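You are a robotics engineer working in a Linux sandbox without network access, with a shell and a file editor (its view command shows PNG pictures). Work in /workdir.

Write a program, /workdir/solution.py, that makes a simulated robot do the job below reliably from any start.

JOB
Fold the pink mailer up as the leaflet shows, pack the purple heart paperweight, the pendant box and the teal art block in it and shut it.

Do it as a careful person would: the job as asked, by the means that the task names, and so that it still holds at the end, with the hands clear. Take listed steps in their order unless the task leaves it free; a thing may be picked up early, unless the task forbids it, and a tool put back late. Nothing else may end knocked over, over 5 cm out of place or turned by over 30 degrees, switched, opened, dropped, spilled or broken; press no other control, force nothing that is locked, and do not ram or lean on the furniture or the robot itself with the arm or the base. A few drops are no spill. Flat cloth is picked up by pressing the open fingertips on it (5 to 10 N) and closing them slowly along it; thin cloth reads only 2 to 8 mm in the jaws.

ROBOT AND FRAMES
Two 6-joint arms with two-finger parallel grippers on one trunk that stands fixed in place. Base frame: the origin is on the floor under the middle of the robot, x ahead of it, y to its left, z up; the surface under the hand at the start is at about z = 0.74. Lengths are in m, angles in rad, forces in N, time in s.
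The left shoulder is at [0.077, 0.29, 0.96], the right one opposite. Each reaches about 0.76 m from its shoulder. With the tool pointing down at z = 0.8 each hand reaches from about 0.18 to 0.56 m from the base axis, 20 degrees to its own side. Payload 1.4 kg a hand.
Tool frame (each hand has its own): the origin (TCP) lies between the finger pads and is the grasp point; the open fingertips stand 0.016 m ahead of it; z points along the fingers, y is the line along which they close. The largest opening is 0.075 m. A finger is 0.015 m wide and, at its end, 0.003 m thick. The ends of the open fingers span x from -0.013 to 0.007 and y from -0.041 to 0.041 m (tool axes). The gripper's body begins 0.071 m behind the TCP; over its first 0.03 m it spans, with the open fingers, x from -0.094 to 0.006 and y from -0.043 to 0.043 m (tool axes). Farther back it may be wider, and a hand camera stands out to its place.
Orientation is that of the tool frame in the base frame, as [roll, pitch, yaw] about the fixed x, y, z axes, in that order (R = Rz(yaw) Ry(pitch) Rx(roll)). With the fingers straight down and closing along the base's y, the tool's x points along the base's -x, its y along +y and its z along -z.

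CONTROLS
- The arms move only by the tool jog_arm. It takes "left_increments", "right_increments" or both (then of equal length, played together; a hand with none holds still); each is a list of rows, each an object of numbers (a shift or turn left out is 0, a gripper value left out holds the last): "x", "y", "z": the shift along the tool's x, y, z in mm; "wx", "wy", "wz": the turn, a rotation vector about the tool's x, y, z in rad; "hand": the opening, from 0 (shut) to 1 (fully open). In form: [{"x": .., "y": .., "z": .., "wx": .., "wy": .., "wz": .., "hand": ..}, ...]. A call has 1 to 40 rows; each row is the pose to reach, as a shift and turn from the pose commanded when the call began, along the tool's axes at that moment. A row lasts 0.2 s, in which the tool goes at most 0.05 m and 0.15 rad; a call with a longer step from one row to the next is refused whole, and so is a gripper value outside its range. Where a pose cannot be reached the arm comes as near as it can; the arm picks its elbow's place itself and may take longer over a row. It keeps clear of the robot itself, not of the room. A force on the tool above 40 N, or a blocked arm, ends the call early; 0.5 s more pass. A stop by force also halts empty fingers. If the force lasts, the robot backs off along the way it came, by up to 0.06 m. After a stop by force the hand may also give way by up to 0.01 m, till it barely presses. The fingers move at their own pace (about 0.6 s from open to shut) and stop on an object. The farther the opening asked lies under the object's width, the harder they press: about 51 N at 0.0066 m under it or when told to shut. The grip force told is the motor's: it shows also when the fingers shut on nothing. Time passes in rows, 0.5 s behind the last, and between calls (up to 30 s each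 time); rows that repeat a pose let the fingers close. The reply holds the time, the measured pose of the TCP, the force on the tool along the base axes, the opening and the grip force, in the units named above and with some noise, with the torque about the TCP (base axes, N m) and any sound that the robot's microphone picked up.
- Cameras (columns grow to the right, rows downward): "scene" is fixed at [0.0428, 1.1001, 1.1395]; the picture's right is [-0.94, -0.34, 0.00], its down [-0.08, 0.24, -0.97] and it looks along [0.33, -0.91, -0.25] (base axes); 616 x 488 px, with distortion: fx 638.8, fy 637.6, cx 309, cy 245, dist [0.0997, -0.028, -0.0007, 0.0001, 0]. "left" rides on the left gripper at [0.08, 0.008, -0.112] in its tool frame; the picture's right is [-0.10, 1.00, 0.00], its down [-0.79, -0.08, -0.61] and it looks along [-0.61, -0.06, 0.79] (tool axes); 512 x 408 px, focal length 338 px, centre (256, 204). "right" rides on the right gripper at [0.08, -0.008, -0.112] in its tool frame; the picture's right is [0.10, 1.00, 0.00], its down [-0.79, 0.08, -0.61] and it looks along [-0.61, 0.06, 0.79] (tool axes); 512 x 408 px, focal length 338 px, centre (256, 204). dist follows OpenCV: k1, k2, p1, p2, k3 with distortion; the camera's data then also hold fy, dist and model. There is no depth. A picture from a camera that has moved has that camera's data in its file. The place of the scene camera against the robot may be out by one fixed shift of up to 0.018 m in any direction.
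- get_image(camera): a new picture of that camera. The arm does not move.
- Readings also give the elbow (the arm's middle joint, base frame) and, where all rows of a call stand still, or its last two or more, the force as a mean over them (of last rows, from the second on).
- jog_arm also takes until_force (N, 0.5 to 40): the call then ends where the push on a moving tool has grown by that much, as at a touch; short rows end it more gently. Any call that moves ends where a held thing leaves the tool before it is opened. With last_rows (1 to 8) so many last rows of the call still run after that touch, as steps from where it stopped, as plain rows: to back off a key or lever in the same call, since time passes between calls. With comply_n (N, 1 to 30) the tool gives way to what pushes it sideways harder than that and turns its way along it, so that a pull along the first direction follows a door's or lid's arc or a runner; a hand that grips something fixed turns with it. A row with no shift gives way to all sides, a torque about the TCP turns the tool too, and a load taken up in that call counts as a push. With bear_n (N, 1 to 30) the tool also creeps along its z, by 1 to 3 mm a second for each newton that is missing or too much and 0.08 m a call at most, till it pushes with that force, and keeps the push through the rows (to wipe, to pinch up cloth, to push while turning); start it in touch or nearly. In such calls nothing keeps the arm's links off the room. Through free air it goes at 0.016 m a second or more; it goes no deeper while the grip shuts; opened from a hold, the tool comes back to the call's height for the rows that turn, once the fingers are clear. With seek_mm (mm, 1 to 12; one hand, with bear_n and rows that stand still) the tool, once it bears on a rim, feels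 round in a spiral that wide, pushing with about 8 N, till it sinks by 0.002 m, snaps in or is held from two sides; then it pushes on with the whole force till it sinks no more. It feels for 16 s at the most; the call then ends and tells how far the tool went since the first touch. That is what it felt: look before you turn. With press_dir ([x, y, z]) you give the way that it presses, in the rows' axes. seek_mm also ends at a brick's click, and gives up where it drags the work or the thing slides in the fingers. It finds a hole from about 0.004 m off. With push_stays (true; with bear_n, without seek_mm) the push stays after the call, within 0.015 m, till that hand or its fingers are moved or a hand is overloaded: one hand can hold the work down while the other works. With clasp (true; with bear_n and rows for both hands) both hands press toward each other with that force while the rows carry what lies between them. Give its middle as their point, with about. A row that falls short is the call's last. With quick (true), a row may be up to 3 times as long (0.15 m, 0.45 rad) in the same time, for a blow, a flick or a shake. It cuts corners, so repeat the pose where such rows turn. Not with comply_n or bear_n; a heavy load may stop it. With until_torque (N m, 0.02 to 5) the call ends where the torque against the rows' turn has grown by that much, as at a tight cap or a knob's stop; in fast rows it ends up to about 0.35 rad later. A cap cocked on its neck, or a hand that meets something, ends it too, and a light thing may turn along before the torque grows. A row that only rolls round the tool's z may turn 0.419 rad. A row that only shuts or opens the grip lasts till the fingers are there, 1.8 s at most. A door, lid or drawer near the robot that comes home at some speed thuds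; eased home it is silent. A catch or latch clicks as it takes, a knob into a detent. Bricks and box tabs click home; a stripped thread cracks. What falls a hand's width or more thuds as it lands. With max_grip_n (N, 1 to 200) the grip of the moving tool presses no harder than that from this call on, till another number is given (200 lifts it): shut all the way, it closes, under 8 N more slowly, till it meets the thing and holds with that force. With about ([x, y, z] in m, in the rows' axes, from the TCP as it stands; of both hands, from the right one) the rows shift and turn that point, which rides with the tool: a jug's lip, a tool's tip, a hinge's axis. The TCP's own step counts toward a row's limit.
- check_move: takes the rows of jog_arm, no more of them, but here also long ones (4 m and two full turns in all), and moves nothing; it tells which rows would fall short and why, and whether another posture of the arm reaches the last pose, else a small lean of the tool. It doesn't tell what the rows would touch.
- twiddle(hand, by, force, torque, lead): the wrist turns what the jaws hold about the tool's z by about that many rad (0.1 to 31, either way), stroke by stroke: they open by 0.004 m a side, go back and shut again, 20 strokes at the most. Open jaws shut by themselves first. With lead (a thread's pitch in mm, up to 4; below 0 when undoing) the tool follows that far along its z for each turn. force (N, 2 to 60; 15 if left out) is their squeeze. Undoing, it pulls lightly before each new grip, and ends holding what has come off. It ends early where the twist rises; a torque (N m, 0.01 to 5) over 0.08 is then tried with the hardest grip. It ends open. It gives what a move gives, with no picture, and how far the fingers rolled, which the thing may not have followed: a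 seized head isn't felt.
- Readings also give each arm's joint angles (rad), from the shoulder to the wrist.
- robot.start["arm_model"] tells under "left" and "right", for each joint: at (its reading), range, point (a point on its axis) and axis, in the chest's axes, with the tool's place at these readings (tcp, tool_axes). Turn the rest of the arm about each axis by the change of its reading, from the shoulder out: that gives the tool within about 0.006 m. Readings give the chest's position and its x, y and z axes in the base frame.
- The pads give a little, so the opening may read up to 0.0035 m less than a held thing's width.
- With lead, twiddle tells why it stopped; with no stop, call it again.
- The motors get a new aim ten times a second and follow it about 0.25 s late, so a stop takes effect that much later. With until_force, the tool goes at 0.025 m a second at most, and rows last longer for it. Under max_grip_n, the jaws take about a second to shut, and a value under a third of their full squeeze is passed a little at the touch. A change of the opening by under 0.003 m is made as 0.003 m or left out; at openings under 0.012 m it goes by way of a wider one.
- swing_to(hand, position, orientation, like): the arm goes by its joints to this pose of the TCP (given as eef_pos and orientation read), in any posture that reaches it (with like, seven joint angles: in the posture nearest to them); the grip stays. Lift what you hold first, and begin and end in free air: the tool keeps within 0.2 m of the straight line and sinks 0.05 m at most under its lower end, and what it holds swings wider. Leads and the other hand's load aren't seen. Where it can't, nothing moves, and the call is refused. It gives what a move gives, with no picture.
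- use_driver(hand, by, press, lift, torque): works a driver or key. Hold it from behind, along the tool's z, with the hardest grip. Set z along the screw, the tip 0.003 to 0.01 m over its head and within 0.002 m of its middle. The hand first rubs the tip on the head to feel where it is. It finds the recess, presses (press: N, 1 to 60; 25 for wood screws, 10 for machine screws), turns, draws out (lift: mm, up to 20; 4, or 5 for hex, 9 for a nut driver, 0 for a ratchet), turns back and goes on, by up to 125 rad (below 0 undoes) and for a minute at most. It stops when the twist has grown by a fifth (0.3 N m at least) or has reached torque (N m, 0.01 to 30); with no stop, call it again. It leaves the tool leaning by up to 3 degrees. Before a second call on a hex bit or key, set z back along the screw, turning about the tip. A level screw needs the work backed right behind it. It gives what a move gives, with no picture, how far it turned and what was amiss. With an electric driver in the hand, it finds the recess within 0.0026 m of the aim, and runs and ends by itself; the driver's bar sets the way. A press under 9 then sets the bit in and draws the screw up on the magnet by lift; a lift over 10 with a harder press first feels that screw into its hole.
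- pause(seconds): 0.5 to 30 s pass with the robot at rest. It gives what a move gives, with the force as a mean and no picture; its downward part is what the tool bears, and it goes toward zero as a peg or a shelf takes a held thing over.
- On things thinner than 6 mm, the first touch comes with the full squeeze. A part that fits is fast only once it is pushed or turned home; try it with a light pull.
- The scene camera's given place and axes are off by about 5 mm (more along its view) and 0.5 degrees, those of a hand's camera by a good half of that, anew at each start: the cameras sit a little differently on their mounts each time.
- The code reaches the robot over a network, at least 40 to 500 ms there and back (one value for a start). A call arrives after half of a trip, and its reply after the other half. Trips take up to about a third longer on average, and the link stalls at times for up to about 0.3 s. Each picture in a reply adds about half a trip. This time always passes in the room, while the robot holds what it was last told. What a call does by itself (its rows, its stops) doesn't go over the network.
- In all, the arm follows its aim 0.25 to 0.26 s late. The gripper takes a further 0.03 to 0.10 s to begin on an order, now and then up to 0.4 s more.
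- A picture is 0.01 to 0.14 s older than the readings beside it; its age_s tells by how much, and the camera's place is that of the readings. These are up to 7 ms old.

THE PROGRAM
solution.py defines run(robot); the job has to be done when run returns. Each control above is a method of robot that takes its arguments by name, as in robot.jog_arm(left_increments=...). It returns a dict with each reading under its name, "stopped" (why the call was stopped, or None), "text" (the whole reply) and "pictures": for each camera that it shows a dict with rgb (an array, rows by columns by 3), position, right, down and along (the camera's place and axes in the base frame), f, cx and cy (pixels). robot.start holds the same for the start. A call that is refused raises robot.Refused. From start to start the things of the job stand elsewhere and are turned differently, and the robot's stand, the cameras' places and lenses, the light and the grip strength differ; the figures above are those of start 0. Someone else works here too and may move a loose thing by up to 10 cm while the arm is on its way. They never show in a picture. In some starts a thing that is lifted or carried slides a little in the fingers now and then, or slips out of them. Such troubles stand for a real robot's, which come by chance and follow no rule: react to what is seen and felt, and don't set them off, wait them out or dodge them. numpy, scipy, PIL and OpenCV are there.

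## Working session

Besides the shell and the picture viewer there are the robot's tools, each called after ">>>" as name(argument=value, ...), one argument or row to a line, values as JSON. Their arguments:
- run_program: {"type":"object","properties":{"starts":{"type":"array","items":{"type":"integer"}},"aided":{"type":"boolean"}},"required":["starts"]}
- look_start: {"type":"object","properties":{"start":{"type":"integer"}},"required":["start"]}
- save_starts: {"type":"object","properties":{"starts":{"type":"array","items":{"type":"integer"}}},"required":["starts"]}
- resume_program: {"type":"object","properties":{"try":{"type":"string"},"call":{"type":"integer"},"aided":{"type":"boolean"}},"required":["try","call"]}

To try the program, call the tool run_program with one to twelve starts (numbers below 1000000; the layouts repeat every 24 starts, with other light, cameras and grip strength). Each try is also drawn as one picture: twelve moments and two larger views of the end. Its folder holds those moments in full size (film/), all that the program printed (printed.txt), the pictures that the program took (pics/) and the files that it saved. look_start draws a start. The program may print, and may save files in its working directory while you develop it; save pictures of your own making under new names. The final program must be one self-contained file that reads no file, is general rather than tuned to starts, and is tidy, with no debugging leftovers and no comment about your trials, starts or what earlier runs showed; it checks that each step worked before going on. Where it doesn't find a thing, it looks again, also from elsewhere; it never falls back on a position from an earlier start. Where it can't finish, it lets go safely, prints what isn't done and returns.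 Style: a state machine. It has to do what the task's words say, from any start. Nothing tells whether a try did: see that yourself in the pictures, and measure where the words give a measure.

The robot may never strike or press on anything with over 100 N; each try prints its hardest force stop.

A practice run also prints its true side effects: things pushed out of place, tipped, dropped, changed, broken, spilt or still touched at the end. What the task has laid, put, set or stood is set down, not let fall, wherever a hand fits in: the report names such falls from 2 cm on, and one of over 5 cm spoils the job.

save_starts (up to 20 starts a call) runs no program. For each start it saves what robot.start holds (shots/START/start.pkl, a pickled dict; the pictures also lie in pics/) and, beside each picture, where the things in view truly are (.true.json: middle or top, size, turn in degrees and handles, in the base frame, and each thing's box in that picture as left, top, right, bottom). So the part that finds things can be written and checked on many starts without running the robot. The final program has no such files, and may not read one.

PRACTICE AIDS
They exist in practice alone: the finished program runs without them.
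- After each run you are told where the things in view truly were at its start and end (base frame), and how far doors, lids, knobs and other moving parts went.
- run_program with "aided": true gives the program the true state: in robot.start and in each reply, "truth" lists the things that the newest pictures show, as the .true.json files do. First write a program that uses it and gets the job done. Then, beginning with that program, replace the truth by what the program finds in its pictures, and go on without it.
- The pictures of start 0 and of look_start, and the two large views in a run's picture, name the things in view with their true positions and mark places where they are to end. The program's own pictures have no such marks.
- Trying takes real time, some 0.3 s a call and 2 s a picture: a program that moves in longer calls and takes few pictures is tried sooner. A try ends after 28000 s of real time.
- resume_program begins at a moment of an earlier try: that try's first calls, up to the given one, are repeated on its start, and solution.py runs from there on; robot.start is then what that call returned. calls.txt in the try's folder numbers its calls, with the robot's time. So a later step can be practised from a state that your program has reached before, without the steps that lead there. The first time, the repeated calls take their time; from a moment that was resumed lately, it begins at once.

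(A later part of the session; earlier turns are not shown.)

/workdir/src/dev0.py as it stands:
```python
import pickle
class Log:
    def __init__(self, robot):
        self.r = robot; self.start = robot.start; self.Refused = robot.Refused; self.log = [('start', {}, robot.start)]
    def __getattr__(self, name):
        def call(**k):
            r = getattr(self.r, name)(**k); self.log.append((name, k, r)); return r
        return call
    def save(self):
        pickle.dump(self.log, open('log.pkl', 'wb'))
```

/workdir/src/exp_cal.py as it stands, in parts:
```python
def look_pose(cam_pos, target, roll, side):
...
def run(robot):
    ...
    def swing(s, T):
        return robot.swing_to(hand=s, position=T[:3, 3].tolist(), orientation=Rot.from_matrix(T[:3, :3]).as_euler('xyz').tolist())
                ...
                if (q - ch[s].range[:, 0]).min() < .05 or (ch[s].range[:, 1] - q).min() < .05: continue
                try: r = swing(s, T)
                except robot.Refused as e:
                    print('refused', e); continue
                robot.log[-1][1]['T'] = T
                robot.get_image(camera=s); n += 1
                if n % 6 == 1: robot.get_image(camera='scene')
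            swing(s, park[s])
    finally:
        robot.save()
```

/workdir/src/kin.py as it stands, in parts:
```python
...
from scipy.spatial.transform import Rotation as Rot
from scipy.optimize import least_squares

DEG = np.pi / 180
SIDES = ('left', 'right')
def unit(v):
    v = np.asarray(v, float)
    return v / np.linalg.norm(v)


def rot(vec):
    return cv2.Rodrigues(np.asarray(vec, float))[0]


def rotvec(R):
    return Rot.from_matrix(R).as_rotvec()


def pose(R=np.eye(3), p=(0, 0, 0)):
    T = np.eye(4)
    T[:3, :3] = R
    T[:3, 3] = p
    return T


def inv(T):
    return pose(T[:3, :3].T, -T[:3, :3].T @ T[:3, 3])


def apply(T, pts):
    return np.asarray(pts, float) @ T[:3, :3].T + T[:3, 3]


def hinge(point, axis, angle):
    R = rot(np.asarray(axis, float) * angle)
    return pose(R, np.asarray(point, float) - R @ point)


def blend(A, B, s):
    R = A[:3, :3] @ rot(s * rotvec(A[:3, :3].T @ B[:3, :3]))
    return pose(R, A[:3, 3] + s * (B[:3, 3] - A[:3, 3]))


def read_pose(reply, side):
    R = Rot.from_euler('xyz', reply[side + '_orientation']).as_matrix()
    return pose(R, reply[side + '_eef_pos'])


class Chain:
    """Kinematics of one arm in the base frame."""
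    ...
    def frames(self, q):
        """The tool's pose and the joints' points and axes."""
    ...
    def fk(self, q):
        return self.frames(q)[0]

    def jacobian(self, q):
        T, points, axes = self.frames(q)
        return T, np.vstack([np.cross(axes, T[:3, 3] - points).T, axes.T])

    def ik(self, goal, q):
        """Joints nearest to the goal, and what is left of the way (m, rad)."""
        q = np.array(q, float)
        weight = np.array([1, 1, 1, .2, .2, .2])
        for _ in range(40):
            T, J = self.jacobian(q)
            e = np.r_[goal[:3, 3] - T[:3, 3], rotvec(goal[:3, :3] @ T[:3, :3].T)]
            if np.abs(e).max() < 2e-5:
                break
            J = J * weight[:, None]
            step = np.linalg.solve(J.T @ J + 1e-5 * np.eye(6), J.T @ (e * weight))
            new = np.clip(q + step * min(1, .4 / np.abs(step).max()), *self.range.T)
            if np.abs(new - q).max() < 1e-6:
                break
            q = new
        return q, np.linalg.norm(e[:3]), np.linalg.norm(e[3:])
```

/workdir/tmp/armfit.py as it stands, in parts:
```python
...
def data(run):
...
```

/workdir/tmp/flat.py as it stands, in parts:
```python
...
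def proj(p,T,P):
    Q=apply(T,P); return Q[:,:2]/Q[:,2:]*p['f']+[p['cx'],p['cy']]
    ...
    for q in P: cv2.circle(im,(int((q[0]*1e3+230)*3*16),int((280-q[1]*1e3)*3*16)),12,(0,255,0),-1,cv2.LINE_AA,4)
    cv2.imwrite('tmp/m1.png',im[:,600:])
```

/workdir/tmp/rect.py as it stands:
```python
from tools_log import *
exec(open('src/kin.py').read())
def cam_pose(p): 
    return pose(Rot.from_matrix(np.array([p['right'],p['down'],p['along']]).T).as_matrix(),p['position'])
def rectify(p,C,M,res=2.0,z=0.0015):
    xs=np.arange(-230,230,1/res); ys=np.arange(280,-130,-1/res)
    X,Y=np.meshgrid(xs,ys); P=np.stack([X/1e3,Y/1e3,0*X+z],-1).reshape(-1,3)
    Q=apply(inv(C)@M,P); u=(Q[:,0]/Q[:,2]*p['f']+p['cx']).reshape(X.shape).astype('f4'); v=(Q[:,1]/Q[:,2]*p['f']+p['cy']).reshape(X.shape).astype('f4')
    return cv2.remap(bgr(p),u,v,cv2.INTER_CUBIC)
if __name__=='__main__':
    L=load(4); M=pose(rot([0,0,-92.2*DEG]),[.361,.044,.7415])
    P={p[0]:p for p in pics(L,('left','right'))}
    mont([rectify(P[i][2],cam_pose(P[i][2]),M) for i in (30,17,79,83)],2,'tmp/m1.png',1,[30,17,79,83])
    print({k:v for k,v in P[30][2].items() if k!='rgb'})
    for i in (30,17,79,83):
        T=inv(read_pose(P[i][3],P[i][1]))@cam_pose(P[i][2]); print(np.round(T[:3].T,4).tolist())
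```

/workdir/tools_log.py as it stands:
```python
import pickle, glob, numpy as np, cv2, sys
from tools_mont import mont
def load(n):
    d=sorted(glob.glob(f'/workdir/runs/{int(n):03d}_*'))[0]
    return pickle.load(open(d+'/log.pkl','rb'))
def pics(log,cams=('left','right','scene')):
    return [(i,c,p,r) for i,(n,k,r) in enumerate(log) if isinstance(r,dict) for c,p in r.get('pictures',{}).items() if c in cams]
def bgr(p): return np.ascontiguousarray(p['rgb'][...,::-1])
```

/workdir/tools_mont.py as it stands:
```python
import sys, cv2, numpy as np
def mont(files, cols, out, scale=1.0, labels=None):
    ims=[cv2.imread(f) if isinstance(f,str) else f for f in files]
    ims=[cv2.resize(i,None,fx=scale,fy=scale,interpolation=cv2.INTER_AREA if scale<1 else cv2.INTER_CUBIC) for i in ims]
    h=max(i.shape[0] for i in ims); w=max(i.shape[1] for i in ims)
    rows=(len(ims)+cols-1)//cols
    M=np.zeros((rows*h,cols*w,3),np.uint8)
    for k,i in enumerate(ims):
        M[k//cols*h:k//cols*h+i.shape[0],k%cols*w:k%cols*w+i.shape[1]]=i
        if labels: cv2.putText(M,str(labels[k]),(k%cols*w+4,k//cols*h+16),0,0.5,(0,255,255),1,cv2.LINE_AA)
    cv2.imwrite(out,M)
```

```bash
cd /workdir; cat > tmp/armfit2.py <<'E'
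from armfit import *
np.set_printoptions(precision=2,suppress=True,linewidth=200)
run=sys.argv[1]
D,M=pickle.load(open(f'tmp/D{run}.pkl','rb')); L=load(run); ch={s:Chain(L[0][2],s) for s in SIDES}
for d in D[::3]:
    Tt=M@inv(d['T'])@inv(d['C']); Tr,J=ch[d['side']].jacobian(d['q'])
    e=np.r_[Tt[:3,3]-Tr[:3,3],rotvec(Tt[:3,:3]@Tr[:3,:3].T)]
    print(d['side'][0],'q',d['q'],'dp',e[:3]*1e3,'dr',e[3:]/DEG,'dq',np.linalg.solve(J,e)/DEG)
for s in SIDES:
    Ds=[d for d in D if d['side']==s]
    for name,use in [('offs+base',(0,0,0,0)),('+grav',(1,0,0,0)),('+gain',(0,1,0,0)),('+f',(0,0,1,0)),('+links',(0,0,0,1)),('all',(1,1,1,1))]:
        def res(a,d):
            q=d['q']+a[:6]+use[0]*a[18:24]*d['tau']+use[1]*a[24:30]*(d['q']-ch[s].at)
            T=np.eye(4)
            for j,(p,ax,dd) in enumerate(zip(ch[s].point,ch[s].axis,q-ch[s].at)):
                b=a[31+6*j:37+6*j]*use[3]; T=T@hinge(p+b[:3],unit(ax+b[3:]),dd)
            T=inv(T@ch[s].tool@d['C']@pose(rot(a[6:9]),a[9:12]))@M@pose(rot(a[12:15]),a[15:18])
            return ((proj(dict(d['p'],f=d['p']['f']*(1+use[2]*a[30])),T,d['P'][::3])-d['m'][::3])*d['n'][::3]).sum(1)
        r=least_squares(lambda x:np.r_[np.concatenate([res(x,d) for d in Ds]),x*20],np.zeros(67 if use[3] else 31+36),max_nfev=10); a=r.x
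        print(s,name,'rms',np.sqrt(np.mean(r.fun**2)).round(2),'off',a[:6]/DEG,'cam',a[6:9]/DEG,a[9:12]*1e3,'M',a[12:15]/DEG,a[15:18]*1e3,*[v for v,u in zip([a[18:24]/DEG,a[24:30]*100,a[30]*100],use) if u])
E
./py tmp/armfit2.py 4
```

```text
r q [0.78 0.32 1.57 1.25 1.57 0.77] dp [ 6.5  -5.69  0.94] dr [-2.46  1.06 -1.28] dq [-1.03  2.3  -3.09  3.27  1.02  0.24]
l q [0.9  0.82 1.26 1.42 1.92 0.72] dp [ -8.33 -12.52  -3.46] dr [-2.72 -3.8  -0.02] dq [ 2.34 -2.99  4.33 -4.87  0.41  2.8 ]
l q [0.54 0.4  1.6  1.31 1.38 0.35] dp [-3.03 -5.75 -0.04] dr [-1.14 -4.12 -0.05] dq [ 1.53 -3.79  3.82 -4.47  0.88  1.68]
l q [ 1.    0.29  1.88  1.1   2.18 -0.11] dp [-11.35 -13.94  -0.37] dr [-2.8  -3.94  0.23] dq [ 3.7  -1.35  1.4  -1.65  1.27  5.05]
l q [0.22 0.5  1.7  1.21 1.05 0.6 ] dp [-2.51  1.09 -1.07] dr [ 0.03 -4.24 -0.07] dq [ 0.25 -3.93  4.3  -4.75  0.89  0.49]
l q [1.15 0.45 1.73 1.16 2.06 0.42] dp [-11.32 -13.66  -4.07] dr [-3.4  -3.42  0.02] dq [ 3.26 -1.39  2.01 -3.21  1.03  4.04]
l q [ 0.55 -0.31  2.05  1.18  1.49  0.04] dp [-3.05 -4.14  6.34] dr [-1.36 -3.97  0.42] dq [ 2.16 -3.97  1.36 -1.68  1.45  2.33]
l q [0.53 0.69 1.36 1.26 1.29 0.88] dp [-3.14 -4.99  0.33] dr [-1.09 -4.01  0.03] dq [ 1.17 -4.09  5.36 -5.68  0.86  1.43]
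l q [0.16 1.   1.19 1.35 0.66 0.27] dp [-7.48  3.82 -7.2 ] dr [-0.23 -4.42 -0.79] dq [-0.12 -4.05  7.52 -7.04  0.8  -1.05]
r q [0.41 0.6  1.71 0.86 0.85 0.65] dp [ 6.23 -5.13 -1.13] dr [-1.9   2.37 -0.99] dq [-0.93  2.16 -3.28  3.97  0.81  0.12]
r q [ 0.64 -0.38  2.42  0.53  1.03  1.23] dp [ 7.   -5.95 -6.92] dr [-2.17  2.01 -1.33] dq [-1.85  2.21 -1.16  2.29  0.17 -0.84]
r q [0.98 0.23 1.53 1.38 1.88 0.1 ] dp [ 4.63 -2.18  0.63] dr [-2.57  0.56 -1.22] dq [-0.56  2.69 -2.87  2.84  0.98  0.69]
r q [0.75 0.16 1.91 0.55 1.15 1.87] dp [ 9.34 -9.31 -9.02] dr [-2.7   1.8  -1.64] dq [-1.59  1.59 -1.58  3.29  0.67 -0.37]
r q [0.38 0.71 1.46 0.93 0.91 0.83] dp [ 6.08 -4.07 -1.72] dr [-2.07  2.58 -1.14] dq [-0.62  2.53 -4.17  4.43  0.98  0.61]
r q [1.37 0.29 1.55 1.48 2.23 0.04] dp [ 7.36 -3.72  0.28] dr [-2.33 -0.5  -1.05] dq [-1.22  1.62 -1.11  1.67  0.96 -0.01]
r q [0.84 0.91 1.06 1.44 1.7  0.05] dp [ 5.85 -1.72  1.85] dr [-2.56  0.25 -1.19] dq [-0.42  3.4  -5.66  4.48  1.27  1.15]
r q [1.2  0.25 1.51 1.48 2.05 0.12] dp [6.49 0.73 0.64] dr [-2.83 -0.16 -1.43] dq [-0.74  3.41 -3.41  3.    1.1   0.9 ]
left offs+base rms 0.91 off [ 0.32  0.44 -0.06 -4.13  0.74  0.3 ] cam [ 0.18  0.05 -0.34] [ 0.87  2.34 -4.85] M [-0.73 -0.17  0.13] [ 0.82 14.36 -2.92]
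left +grav rms 0.69 off [ 0.28  0.25 -0.23 -4.33  0.77  0.29] cam [ 0.28  0.1  -0.29] [ 0.4   1.23 -2.53] M [-0.65 -0.29  0.08] [ 1.38 16.16 -5.67] [ 0.    0.04  0.01  0.88  0.5  -0.11]
left +gain rms 0.71 off [ 0.32  0.34 -0.34 -4.09  0.84  0.27] cam [ 0.29  0.01 -0.35] [ 0.92  2.59 -4.78] M [-0.66 -0.26  0.11] [ 0.85 15.86 -0.16] [-0.18 -0.59 -0.99 -1.53  0.09 -0.05]
left +f rms 0.9 off [ 0.32  0.46 -0.08 -4.11  0.74  0.3 ] cam [ 0.19  0.05 -0.35] [ 0.92  2.41 -5.26] M [-0.76 -0.15  0.13] [ 0.81 14.34 -2.93] 0.15693663569457506
left +links rms 0.67 off [ 0.25 -0.95 -1.07 -1.23  0.63  0.28] cam [-0.19  0.32 -0.1 ] [ 0.44  0.72 -0.57] M [-0.82  0.02  0.15] [-0.39  6.84  4.62]
left all rms 0.6 off [ 0.24 -1.63 -1.58 -1.68  0.62  0.24] cam [-0.36  0.34 -0.05] [-0.05 -1.59  0.31] M [-1.15  0.08  0.13] [ 0.13  8.34 -2.55] [ 0.    0.29  0.03  2.21  2.37 -0.06] [-0.19  1.21  3.42  2.82  1.35 -0.11] 0.24952638723795684
right offs+base rms 0.82 off [-0.17  0.36  1.12  1.46  0.45  0.6 ] cam [-0.05 -0.1   0.66] [ 0.95  4.76 -0.63] M [-0.77  0.48 -0.05] [  1.5  -12.47  -1.93]
right +grav rms 0.76 off [-0.22  0.7   0.84  1.3   0.43  0.54] cam [ 0.04 -0.11  0.59] [0.99 3.67 0.71] M [-1.13  0.06 -0.01] [  3.05 -13.65  -7.94] [-0.    0.02  0.05  0.5   1.45 -0.04]
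right +gain rms 0.79 off [-0.17  0.46  1.42  1.25  0.44  0.61] cam [ 0.03 -0.13  0.66] [ 1.04  4.89 -0.99] M [-1.04  0.26 -0.07] [  2.98 -13.99  -3.76] [-0.04 -0.36 -0.55 -0.51 -0.51 -0.01]
right +f rms 0.82 off [-0.18  0.31  1.16  1.42  0.45  0.59] cam [-0.06 -0.11  0.65] [0.99 4.68 0.31] M [-0.7   0.54 -0.05] [  1.51 -12.39  -1.78] -0.3401379517048903
right +links rms 0.73 off [-0.23  0.67  0.68  0.73  0.38  0.51] cam [ 0.05 -0.41  0.35] [-2.31  3.37 -3.41] M [-0.23  0.67  0.07] [ 1.64 -9.52 -0.71]
right all rms 0.65 off [-0.23  0.29  0.39  0.46  0.4   0.47] cam [ 0.08 -0.32  0.37] [-2.23  3.59 -1.52] M [-0.37  0.58  0.08] [ 0.61 -8.07 -3.77] [-0.    0.07  0.09  0.22  8.28 -0.01] [ 0.4  -0.25 -0.43 -0.95  6.   -0.08] -0.00029897661831827414
```

```bash
cd /workdir; python3 - <<'E'
s=open('src/exp_cal.py').read()
s=s.replace("""    finally:""","""        if abs(c[0] - .469) < .002:
            zt = unit([.3, 1, -.25]); xt = unit(np.cross(np.cross(zt, [0, 0, 1]), zt)); R0 = np.array([xt, np.cross(zt, xt), zt]).T
            P0 = np.array([.43, -.02, .9])
            swing('left', look_pose(P0 + [-.0, .13, .26], P0 + [.0, -.10, .02], 0., 'left') )
            swing('left', look_pose(P0 + [-.10, .10, .24], P0 + [.06, -.05, .0], 0., 'left') )
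            for hand in (0, 1):
                robot.jog_arm(left_increments=[{'hand': 0}] * 4, right_increments=[{'hand': hand}] * 4)
                for a in np.arange(0, 6.28, .3927):
                    T = pose(R0 @ rot([0, 0, a]), P0)
                    q, ep, er = ch['right'].ik(T, ch['right'].at)
                    if ep > 1e-3 or er > 1e-2: continue
                    try: swing('right', T)
                    except robot.Refused as e:
                        print('refused', a); continue
                    robot.get_image(camera='left')
            swing('right', park['right']); swing('left', park['left'])
            for hand in (0, .25, .5, .75, 1):
                robot.jog_arm(left_increments=[{'hand': hand}] * 4, right_increments=[{'hand': hand}] * 4)
                robot.get_image(camera='left'); robot.get_image(camera='right')
    finally:""")
open('src/exp_cal.py','w').write(s)
E
cat src/kin.py src/dev0.py src/exp_cal.py > solution.py
```

```text
(no output)
```

>>> run_program(
  starts=[8],
  aided=true,
)

```text
start 8: the program crashed; ended at 68 s after 109 calls; force stops 0; side effects: none; picture: runs/005_start8/film.png
truly, at the start (base frame, m): pink mailer middle [0.469, -0.086, 0.741], turned -69.0 degrees; purple heart paperweight middle [0.431, 0.244, 0.748], turned 78.0 degrees; pink mailer inside top [0.473, -0.084, 0.743], turned -69.0 degrees; pendant box middle [0.684, 0.118, 0.748], turned 44.0 degrees; teal art block middle [0.35, -0.341, 0.748], turned -161.0 degrees; pink mailer right front ear middle [0.434, -0.215, 0.741], turned to -0.0 degrees (shut 90.0, open 0.0); pink mailer front wall middle [0.394, -0.115, 0.741], turned to 0.0 degrees (shut 90.0, open 0.0); pink mailer right outer wall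 middle [0.511, -0.195, 0.741], turned to -0.0 degrees (shut 90.0, open 0.0); pink mailer right wall top middle [0.523, -0.226, 0.741], turned to -0.0 degrees (shut 90.0, open 0.0); pink mailer left front ear middle [0.356, -0.014, 0.741], turned to -0.0 degrees (shut 90.0, open 0.0); pink mailer right inner wall middle [0.534, -0.255, 0.741], turned to -0.0 degrees (shut 90.0, open 0.0); pink mailer left inner wall middle [0.403, 0.083, 0.741], turned to -0.0 degrees (shut 90.0, open 0.0); pink mailer left wall top middle [0.415, 0.054, 0.741], turned to -0.0 degrees (shut 90.0, open 0.0); pink mailer left outer wall middle [0.426, 0.024, 0.741], turned to -0.0 degrees (shut 90.0, open 0.0); pink mailer right back ear middle [0.581, -0.157, 0.741], turned to 0.0 degrees (shut 90.0, open 0.0); pink mailer back wall middle [0.544, -0.057, 0.741], turned to -0.0 degrees (shut 90.0, open 0.0)
truly, at the end (base frame, m): pink mailer middle [0.469, -0.086, 0.741], turned -69.0 degrees; purple heart paperweight middle [0.431, 0.244, 0.748], turned 78.0 degrees; pink mailer inside top [0.473, -0.084, 0.743], turned -69.0 degrees; pendant box middle [0.684, 0.118, 0.748], turned 44.0 degrees; teal art block middle [0.35, -0.341, 0.748], turned -161.0 degrees; gold paste cup middle [0.41, 0.44, 0.768], turned -40.0 degrees; pink mailer right front ear middle [0.434, -0.215, 0.741], turned to -0.0 degrees (shut 90.0, open 0.0); pink mailer front wall middle [0.394, -0.115, 0.741], turned to 0.0 degrees (shut 90.0, open 0.0); pink mailer right inner wall middle [0.534, -0.255, 0.741], turned to -0.0 degrees (shut 90.0, open 0.0); pink mailer right wall top middle [0.523, -0.226, 0.741], turned to -0.0 degrees (shut 90.0, open 0.0); pink mailer right outer wall middle [0.511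, -0.195, 0.741], turned to -0.0 degrees (shut 90.0, open 0.0); pink mailer left inner wall middle [0.403, 0.083, 0.741], turned to -0.0 degrees (shut 90.0, open 0.0); mailer leaflet middle [0.636, -0.477, 0.873], turned -121.0 degrees; pink mailer left wall top middle [0.415, 0.054, 0.741], turned to -0.0 degrees (shut 90.0, open 0.0); pink mailer left front ear middle [0.356, -0.014, 0.741], turned to -0.0 degrees (shut 90.0, open 0.0); pink mailer right back ear middle [0.581, -0.157, 0.741], turned to 0.0 degrees (shut 90.0, open 0.0)
truly, parts that move: pink mailer right front ear turns from 90 (shut) to 0 (open) degrees: -0 at the start, -0 to -0 on the way, -0 at the end; pink mailer front wall turns from 90 (shut) to 0 (open) degrees: 0 at the start, 0 to 0 on the way, 0 at the end; pink mailer right outer wall turns from 90 (shut) to 0 (open) degrees: -0 at the start, -0 to -0 on the way, -0 at the end; pink mailer right wall top turns from 90 (shut) to 0 (open) degrees: -0 at the start, -0 to -0 on the way, -0 at the end; pink mailer left front ear turns from 90 (shut) to 0 (open) degrees: -0 at the start, -0 to -0 on the way, -0 at the end; pink mailer right inner wall turns from 90 (shut) to 0 (open) degrees: -0 at the start, -0 to -0 on the way, -0 at the end; pink mailer left inner wall turns from 90 (shut) to 0 (open) degrees: -0 at the start, -0 to -0 on the way, -0 at the end; pink mailer left wall top turns from 90 (shut) to 0 (open) degrees: -0 at the start, -0 to -0 on the way, -0 at the end
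Traceback (most recent call last):
  File "solution.py", line 150, in run
    swing('left', look_pose(P0 + [-.0, .13, .26], P0 + [.0, -.10, .02], 0., 'left') )
    ~~~~~^^^^^^^^^^^^^^^^^^^^^^^^^^^^^^^^^^^^^^^^^^^^^^^^^^^^^^^^^^^^^^^^^^^^^^^^^^^^
  File "solution.py", line 127, in swing
    return robot.swing_to(hand=s, position=T[:3, 3].tolist(), orientation=Rot.from_matrix(T[:3, :3]).as_euler('xyz').tolist())
           ~~~~~~~~~~~~~~^^^^^^^^^^^^^^^^^^^^^^^^^^^^^^^^^^^^^^^^^^^^^^^^^^^^^^^^^^^^^^^^^^^^^^^^^^^^^^^^^^^^^^^^^^^^^^^^^^^^^
  File "solution.py", line 105, in call
    r = getattr(self.r, name)(**k); self.log.append((name, k, r)); return r
Refused: it found no way there; nothing moved
```

```bash
cd /workdir; cat > tmp/armfit3.py <<'E'
from armfit import *
import os
np.set_printoptions(precision=2,suppress=True,linewidth=220)
for run in sys.argv[1:]:
  L=load(run); ch={s:Chain(L[0][2],s) for s in SIDES}
  if not os.path.exists(f'tmp/D{run}.pkl'):
    D,ch,M=data(run); pickle.dump((D,M),open(f'tmp/D{run}.pkl','wb'))
  D,M=pickle.load(open(f'tmp/D{run}.pkl','rb'))
  for d in D:
    f=lambda x:((proj(d['p'],pose(rot(x[:3]),x[3:])@d['T'],d['P'])-d['m'])*d['n']).sum(1)
    J=np.array([(f(np.eye(6)[k]*1e-5)-f(np.zeros(6)))/1e-5 for k in range(6)]).T
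    cov=np.linalg.inv(J.T@J/len(J)*12)*.3**2+np.diag([.001**2]*3+[.0002**2]*3)
    d['W']=np.linalg.cholesky(np.linalg.inv(cov)).T
  for s in SIDES:
    Ds=[d for d in D if d['side']==s]
    for name,use in [('base',(0,0,0,0)),('grav',(1,0,0,0)),('gain',(0,1,0,0)),('dir',(0,0,1,0)),('gr+sg',(1,0,0,1)),('gr+dir',(1,0,1,0))]:
        def res(a,d):
            q=d['q']+a[:6]+use[0]*a[18:24]*d['tau']+use[1]*a[24:30]*(d['q']-ch[s].at)+use[2]*a[30:36]*np.sign(d['dq'])+use[3]*a[36:42]*np.tanh(d['tau']/.1)*[0,0,0,1,1,1]
            T=inv(ch[s].fk(q)@d['C']@pose(rot(a[6:9]),a[9:12]))@M@pose(rot(a[12:15]),a[15:18])@inv(d['T'])
            return d['W']@np.r_[rotvec(T[:3,:3]),T[:3,3]]
        r=least_squares(lambda x:np.r_[np.concatenate([res(x,d) for d in Ds]),x*30],np.zeros(42),loss='soft_l1',max_nfev=20); a=r.x
        print(run,s[0],name,'cost',round(r.cost),len(Ds),'off',a[:6]/DEG,'cam',a[6:9]/DEG,a[9:12]*1e3,'M',a[12:15]/DEG,a[15:18]*1e3,*[v for v,u in zip([a[18:24]/DEG,a[24:30]*100,a[30:36]/DEG,a[36:42]/DEG],use) if u])
E
./py tmp/armfit3.py 4 5
```

```text
4 l base cost 110 25 off [ 0.29  0.25 -0.2  -3.99  0.8   0.28] cam [ 0.29  0.05 -0.33] [ 0.77  2.78 -4.2 ] M [-0.65 -0.2   0.11] [ 0.89 15.72 -1.7 ]
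4 l grav cost 91 25 off [ 0.27  0.39 -0.39 -4.12  0.74  0.27] cam [ 0.32  0.11 -0.26] [ 0.66  2.2  -3.01] M [-0.76 -0.16  0.09] [ 0.99 15.98 -4.56] [-0.    0.01  0.03  0.59  0.46 -0.03]
4 l gain cost 86 25 off [ 0.28  0.4  -0.61 -3.82  0.81  0.23] cam [ 0.25  0.06 -0.25] [ 0.74  2.51 -4.94] M [-0.68 -0.13  0.08] [ 0.45 16.23  0.32] [-0.29 -0.51 -0.96 -1.56 -0.02 -0.09]
4 l dir cost 99 25 off [ 0.28  0.21 -0.21 -3.94  0.82  0.27] cam [ 0.32  0.05 -0.31] [ 0.55  2.73 -3.69] M [-0.65 -0.2   0.1 ] [ 1.02 15.86 -1.91] [ 0.04 -0.   -0.03 -0.09 -0.01  0.02]
4 l gr+sg cost 90 25 off [ 0.26  0.72 -0.22 -4.36  0.74  0.26] cam [ 0.31  0.12 -0.24] [ 0.72  2.06 -3.25] M [-0.81 -0.1   0.07] [ 0.71 15.75 -6.15] [ 0.   -0.01  0.02  0.04  0.39 -0.04] [ 0.   -0.    0.    0.18  0.05 -0.42]
4 l gr+dir cost 81 25 off [ 0.28  0.31 -0.36 -4.13  0.75  0.29] cam [ 0.37  0.13 -0.27] [ 0.35  2.09 -2.32] M [-0.87 -0.08  0.1 ] [ 0.87 15.38 -5.87] [-0.    0.03  0.04  0.64  0.77 -0.02] [ 0.06 -0.   -0.01 -0.03 -0.01 -0.02]
4 r base cost 110 24 off [-0.21  0.11  0.74  1.9   0.39  0.58] cam [-0.03 -0.17  0.58] [1.06 4.7  0.1 ] M [-0.69  0.54 -0.  ] [  0.97 -11.65   0.56]
4 r grav cost 96 24 off [-0.27  0.23  0.6   1.84  0.38  0.5 ] cam [ 0.09 -0.13  0.53] [0.87 4.35 0.7 ] M [-1.04  0.23  0.06] [  2.56 -12.91  -3.33] [ 0.    0.03  0.02  0.53  0.95 -0.  ]
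4 r gain cost 100 24 off [-0.24  0.28  0.53  2.02  0.4   0.53] cam [ 0.04 -0.11  0.58] [0.81 4.75 0.08] M [-0.84  0.44  0.03] [  1.41 -11.92  -0.08] [-0.17  0.12 -0.06 -0.52 -0.24 -0.02]
4 r dir cost 102 24 off [-0.25  0.44  0.53  1.95  0.37  0.53] cam [-0.02 -0.14  0.54] [0.96 4.55 0.13] M [-0.82  0.42  0.04] [  1.14 -11.68  -0.92] [-0.03 -0.04 -0.01 -0.07 -0.06 -0.02]
4 r gr+sg cost 89 24 off [-0.24  0.38  0.89  1.8   0.38  0.52] cam [ 0.12 -0.13  0.55] [0.85 4.32 1.05] M [-1.14  0.14  0.01] [  2.77 -13.2   -4.59] [ 0.    0.03 -0.05  0.43 -0.05 -0.  ] [ 0.    0.    0.    0.12  0.3  -0.  ]
4 r gr+dir cost 92 24 off [-0.29  0.36  0.56  1.79  0.36  0.47] cam [ 0.1  -0.11  0.51] [0.91 4.21 0.97] M [-1.08  0.22  0.09] [  2.35 -12.73  -4.26] [-0.    0.03  0.02  0.54  0.82 -0.01] [-0.   -0.04 -0.   -0.03 -0.04 -0.03]
5 l base cost 112 25 off [-0.34 -0.09  0.69  2.   -1.47  0.83] cam [ 0.05  0.23 -0.86] [-0.73  0.17 -5.39] M [-0.67 -0.22  0.03] [ -1.35 -14.42   4.8 ]
5 l grav cost 94 25 off [-0.33 -0.17  0.76  1.78 -1.51  0.85] cam [ 0.14  0.25 -0.86] [-0.99 -0.06 -4.53] M [-1.07  0.35  0.06] [ -3.73 -16.38  -1.65] [0.   0.05 0.02 0.69 1.1  0.01]
5 l gain cost 97 25 off [-0.27 -0.36  0.91  2.25 -1.57  0.88] cam [ 0.15  0.23 -0.91] [-0.83  0.08 -4.68] M [-1.15  0.27  0.12] [ -4.79 -17.65   2.5 ] [ 0.38  0.45 -0.4  -1.11 -0.71 -0.21]
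5 l dir cost 95 25 off [-0.37  0.51  0.51  2.07 -1.48  0.78] cam [-0.01  0.21 -0.81] [-0.82 -0.33 -4.66] M [-0.87  0.18 -0.  ] [ -2.34 -14.88  -0.45] [ 0.01 -0.03  0.01 -0.04 -0.11 -0.08]
5 l gr+sg cost 82 25 off [-0.36 -0.33  1.    1.53 -1.5   0.81] cam [ 0.14  0.25 -0.81] [-0.94 -0.1  -4.69] M [-0.94  0.16  0.01] [ -3.09 -15.58   0.98] [ 0.    0.05 -0.07  0.6  -0.58  0.01] [-0.   -0.   -0.    0.46  0.39  0.06]
5 l gr+dir cost 73 25 off [-0.38 -0.25  0.61  1.99 -1.53  0.79] cam [ 0.11  0.26 -0.77] [-1.05 -0.3  -4.14] M [-1.04  0.43 -0.01] [ -3.91 -16.05  -2.14] [-0.    0.08  0.01  0.64  0.73  0.01] [ 0.03 -0.06 -0.01 -0.04 -0.09 -0.07]
5 r base cost 162 25 off [-0.02  0.02  0.07  4.5   0.42  1.19] cam [-0.28 -0.71  0.83] [ 0.98 -2.7  -5.38] M [-0.01  0.17 -0.21] [ -7.2  -15.98   2.76]
5 r grav cost 155 25 off [ 0.06  0.2  -0.28  4.37  0.48  1.28] cam [-0.21 -0.66  0.96] [ 1.09 -3.49 -4.48] M [-0.22  0.18 -0.3 ] [ -7.72 -16.02  -0.05] [-0.    0.02  0.04  0.56  0.68 -0.  ]
5 r gain cost 154 25 off [-0.01 -0.37  0.01  4.61  0.5   1.19] cam [-0.28 -0.64  0.88] [ 0.91 -2.75 -5.17] M [ 0.25  0.15 -0.21] [ -7.08 -15.3    5.36] [ 0.09  0.07 -0.24 -0.56  0.14 -0.11]
5 r dir cost 156 25 off [-0.01  0.16  0.01  4.47  0.43  1.22] cam [-0.31 -0.71  0.85] [ 1.08 -3.05 -4.99] M [-0.02  0.16 -0.22] [ -7.37 -15.63   1.74] [ 0.   -0.    0.03 -0.01 -0.01 -0.08]
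5 r gr+sg cost 151 25 off [0.04 0.04 0.03 4.15 0.47 1.26] cam [-0.18 -0.66  0.93] [ 0.98 -3.29 -4.42] M [-0.2   0.17 -0.28] [ -7.51 -16.63  -0.63] [ 0.    0.02  0.04  0.45 -0.13 -0.  ] [-0.    0.    0.    0.06  0.21 -0.05]
5 r gr+dir cost 158 25 off [ 0.11  0.17 -0.34  4.54  0.54  1.29] cam [-0.26 -0.65  1.11] [ 1.43 -3.63 -3.97] M [-0.14  0.21 -0.37] [ -8.19 -15.03   0.36] [-0.    0.02  0.    0.59  0.53 -0.  ] [ 0.02 -0.02  0.01 -0.01  0.03 -0.09]
```

```bash
cd /workdir
cat > tmp/col.py <<'E'
from armfit import *
import json
np.set_printoptions(precision=2,suppress=True,linewidth=220)
img=np.zeros((700,900,3),'u1')
for k in range(24):
    d=pickle.load(open(f'shots/{k}/start.pkl','rb'))
    for s in ('left','right'):
        rgb=cv2.GaussianBlur(d['pictures'][s]['rgb'],(0,0),1.2).astype('f4')[::3,::3].reshape(-1,3); rgb=rgb[rgb.max(1)>25]
        a=np.log((rgb[:,0]+3)/(rgb[:,1]+3)); b=np.log((rgb[:,1]+3)/(rgb[:,2]+3))
        u=np.clip((a*300+400).astype(int),0,899); v=np.clip((350-b*300).astype(int),0,699)
        img[v,u]=np.clip(rgb[:,::-1]*1.3,0,255)
for t in np.arange(-1.2,1.7,.2):
    cv2.putText(img,f'{t:.1f}',(int(t*300+390),695),0,.4,(255,255,255)); cv2.putText(img,f'{t:.1f}',(0,int(354-t*300)),0,.4,(255,255,255))
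    for w in np.arange(-1.2,1.7,.2): cv2.circle(img,(int(round(t*300+400)),int(round(350-w*300))),1,(255,255,255),-1)
cv2.imwrite('tmp/m1.png',img)
E
./py tmp/col.py
```

```text
(no output)
```

View /workdir/tmp/m1.png

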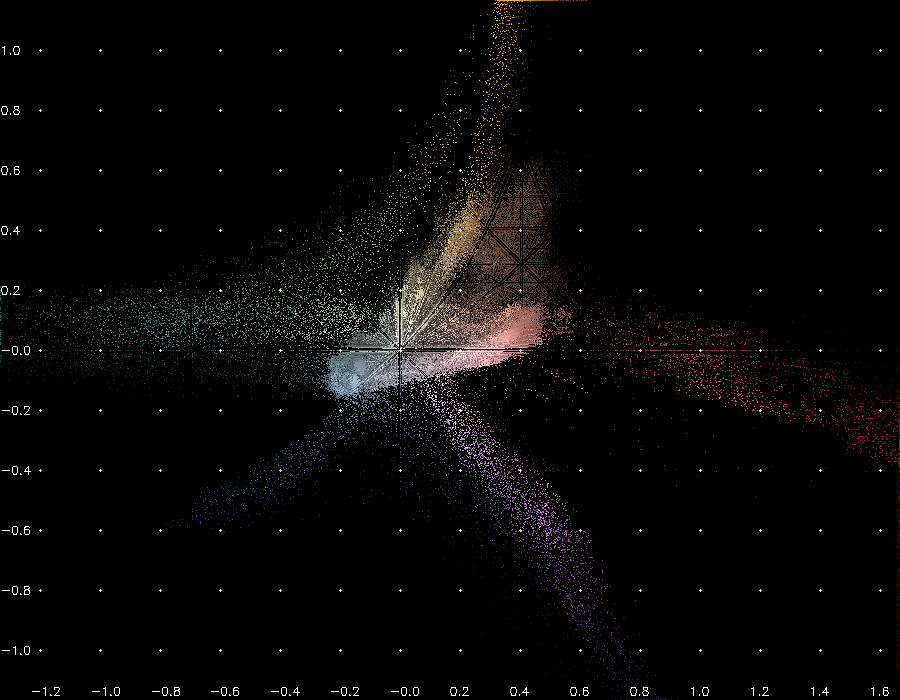

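```bash
cd /workdir; ./py -c "
from rect import *
for s in SIDES:
  Ts=[]
  for k in range(24):
    d=pickle.load(open(f'shots/{k}/start.pkl','rb')); T=inv(read_pose(d,s))@cam_pose(d['pictures'][s]); Ts.append(np.r_[rotvec(T[:3,:3]),T[:3,3]])
  print(s,np.mean(Ts,0).round(5).tolist(),np.std(Ts,0).round(4))
"
cat > src/arm.py <<'E'


TABLE = 0.74
DOWN = np.diag([-1., 1., -1.])
MOUNT = {'left': pose(rot([-.0, -.0, .0]), [.0799, .0076, -.1115]),
         'right': pose(rot([-.0, -.0, .0]), [.0799, -.0077, -.1111])}


class Failure(Exception):
    """A step could not be done."""


class Arm:
    """One arm with the errors of its joints, base and camera mount."""
    SAG = np.array([0, .04, .03, .58, .7, 0]) * DEG
    MASS = np.array([1.25, .85, .46, .35, .55])
    SPREAD = np.r_[np.array([.4, .5, .6, 4, 1, 1]) * DEG,
                   [.7 * DEG, .7 * DEG, .3 * DEG], [.012, .018, .005],
                   [.5 * DEG] * 3, [.0035] * 3]

    def __init__(self, start, side):
        self.side = side
        self.chain = Chain(start, side)
        self.error = np.zeros(18)
        self.q = self.chain.at.copy()
        self.aim_q = self.q.copy()
        self.aim = read_pose(start, side)
        self.hand = 1.
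        self.read(start)

    def read(self, reply):
        self.q = self.chain.ik(read_pose(reply, self.side), np.array(reply[self.side + '_joint angles'])[Chain.USED])[0]
        self.gap = reply[self.side + '_finger_gap']
        self.force = np.array(reply.get(self.side + '_mean force', reply[self.side + '_force']))

    def sag(self, q):
        T, points, axes = self.chain.frames(q)
        centres = np.vstack([(points[1:5] + points[2:]) / 2, apply(T, [-.044, 0, -.095])])
        torque = np.zeros(6)
        for j in range(1, 5):
            lever = self.MASS[j - 1:] @ (centres[j - 1:] - points[j])
            torque[j] = 9.81 * (axes[j, 1] * lever[0] - axes[j, 0] * lever[1])
        return self.SAG * torque

    def base(self, error):
        shoulder = self.chain.point[1]
        R = rot(error[6:9])
        return pose(R, shoulder - R @ shoulder + error[9:12])

    def tool(self, q=None, error=None, sag=None):
        """True pose of the tool at these joint readings."""
        q = self.q if q is None else q
        error = self.error if error is None else error
        sag = self.sag(q) if sag is None else sag
        return self.base(error) @ self.chain.fk(q + error[:6] + sag)

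    def mount(self, error=None):
        error = self.error if error is None else error
        return MOUNT[self.side] @ pose(rot(error[12:15]), error[15:18])

    def solve(self, goal, q=None):
        """Joint readings at which the tool truly has this pose, and by how much (m) it falls short."""
        q = self.aim_q if q is None else q
        shift = self.error[:6] + self.sag(q)
        for _ in range(2):
            aim = self.chain.fk(q)
            true = self.base(self.error) @ self.chain.fk(q + shift)
            q = self.chain.ik(inv(self.base(self.error)) @ goal, q, shift)[0]
            shift = self.error[:6] + self.sag(q)
        got = self.tool(q)
        return q, np.linalg.norm(got[:3, 3] - goal[:3, 3]) + .1 * np.linalg.norm(rotvec(got[:3, :3].T @ goal[:3, :3]))

    def target(self):
        """True pose that the arm is commanded to."""
        return self.tool(self.aim_q)


class Rig:
    """Both arms, moved in true poses."""

    def __init__(self, robot):
        self.robot = robot
        self.arms = {side: Arm(robot.start, side) for side in SIDES}
        self.reply = robot.start

    def __getitem__(self, side):
        return self.arms[side]

    def take(self, reply):
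        self.reply = reply
        for arm in self.arms.values():
            arm.read(reply)
        return reply

    def swing(self, side, q):
        """Move through free air to these joints; this also renews the commanded pose."""
        arm = self[side]
        T = arm.chain.fk(q)
        self.take(self.robot.swing_to(hand=side, position=T[:3, 3].tolist(), like=np.insert(q, 2, 0).tolist(),
                                      orientation=Rot.from_matrix(T[:3, :3]).as_euler('xyz').tolist()))
        arm.aim, arm.aim_q = T, np.array(q)

    def play(self, rows, **options):
        """Play rows of (joints, opening) for one or both arms; tell why they were stopped, if so."""
        count = max(len(r) for r in rows.values())
        for first in range(0, count, 40):
            call, ends = {}, {}
            for side, steps in rows.items():
                arm = self[side]
                back = inv(arm.aim)
                call[side + '_increments'] = []
                for k in range(first, min(first + 40, count)):
                    q, hand = steps[min(k, len(steps) - 1)]
                    T = arm.chain.fk(q)
                    step = back @ T
                    values = np.r_[step[:3, 3] * 1000, rotvec(step[:3, :3]), hand]
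                    call[side + '_increments'].append(dict(zip(('x', 'y', 'z', 'wx', 'wy', 'wz', 'hand'), values.tolist())))
                    ends[side] = T, q, hand
            reply = self.take(self.robot.jog_arm(**call, **options))
            for side, (T, q, hand) in ends.items():
                arm = self[side]
                arm.hand = hand
                arm.aim, arm.aim_q = (arm.chain.fk(arm.q), arm.q) if reply['stopped'] else (T, q)
            if reply['stopped']:
                return reply['stopped']
        return None

    def rows(self, side, poses, hands=None):
        arm = self[side]
        hands = np.broadcast_to(arm.hand if hands is None else hands, len(poses))
        q, steps = arm.aim_q, []
        for T, hand in zip(poses, hands):
            q, short = arm.solve(T, q)
            if short > .004:
                raise Failure(f'the {side} hand cannot reach {np.round(T[:3, 3], 3)} (short by {short:.3f})')
            steps.append((q, float(hand)))
        return steps

    def line(self, side, goals, speed, start=None):
        """Poses, one for each row, along straight lines through the goals."""
        poses = []
        A = self[side].target() if start is None else start
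        for B in goals:
            way = max(np.linalg.norm(B[:3, 3] - A[:3, 3]) / speed,
                      np.linalg.norm(rotvec(A[:3, :3].T @ B[:3, :3])) / min(.65, speed * 10))
            count = max(1, int(np.ceil(way / .2)))
            poses += [blend(A, B, (k + 1) / count) for k in range(count)]
            A = B
        return poses

    def move(self, side, *goals, speed=.12, hand=None, **options):
        return self.play({side: self.rows(side, self.line(side, goals, speed), hand)}, **options)

    def grip(self, side, hand, **options):
        return self.play({side: [(self[side].aim_q, hand)] * 2}, **options)

    def look(self, side):
        return View(self.robot.get_image(camera=side)['pictures'][side], self[side])
E
python3 - <<'E'
s=open('src/kin.py').read()
s=s.replace('''    def ik(self, goal, q):
        """Joints nearest to the goal, and what is left of the way (m, rad)."""''','''    def ik(self, goal, q, shift=0.):
        """Joints nearest to the goal, and what is left of the way (m, rad)."""''').replace("T, J = self.jacobian(q)\n            e","T, J = self.jacobian(q + shift)\n            e")
s=s.replace("from scipy.optimize import least_squares","from scipy.optimize import least_squares\nfrom scipy.ndimage import map_coordinates")
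open('src/kin.py','w').write(s)
s=open('src/arm.py').read()
s=s.replace("""            aim = self.chain.fk(q)
            true = self.base(self.error) @ self.chain.fk(q + shift)
""","")
open('src/arm.py','w').write(s)
E
```

```text
left [-0.49651, -0.54713, 1.60107, 0.08014, 0.00784, -0.11147] [0.0013 0.0012 0.0013 0.0005 0.0004 0.0003]
right [-0.53319, -0.48349, 1.41522, 0.08005, -0.00781, -0.11081] [0.0014 0.0013 0.0012 0.0003 0.0004 0.0002]
```

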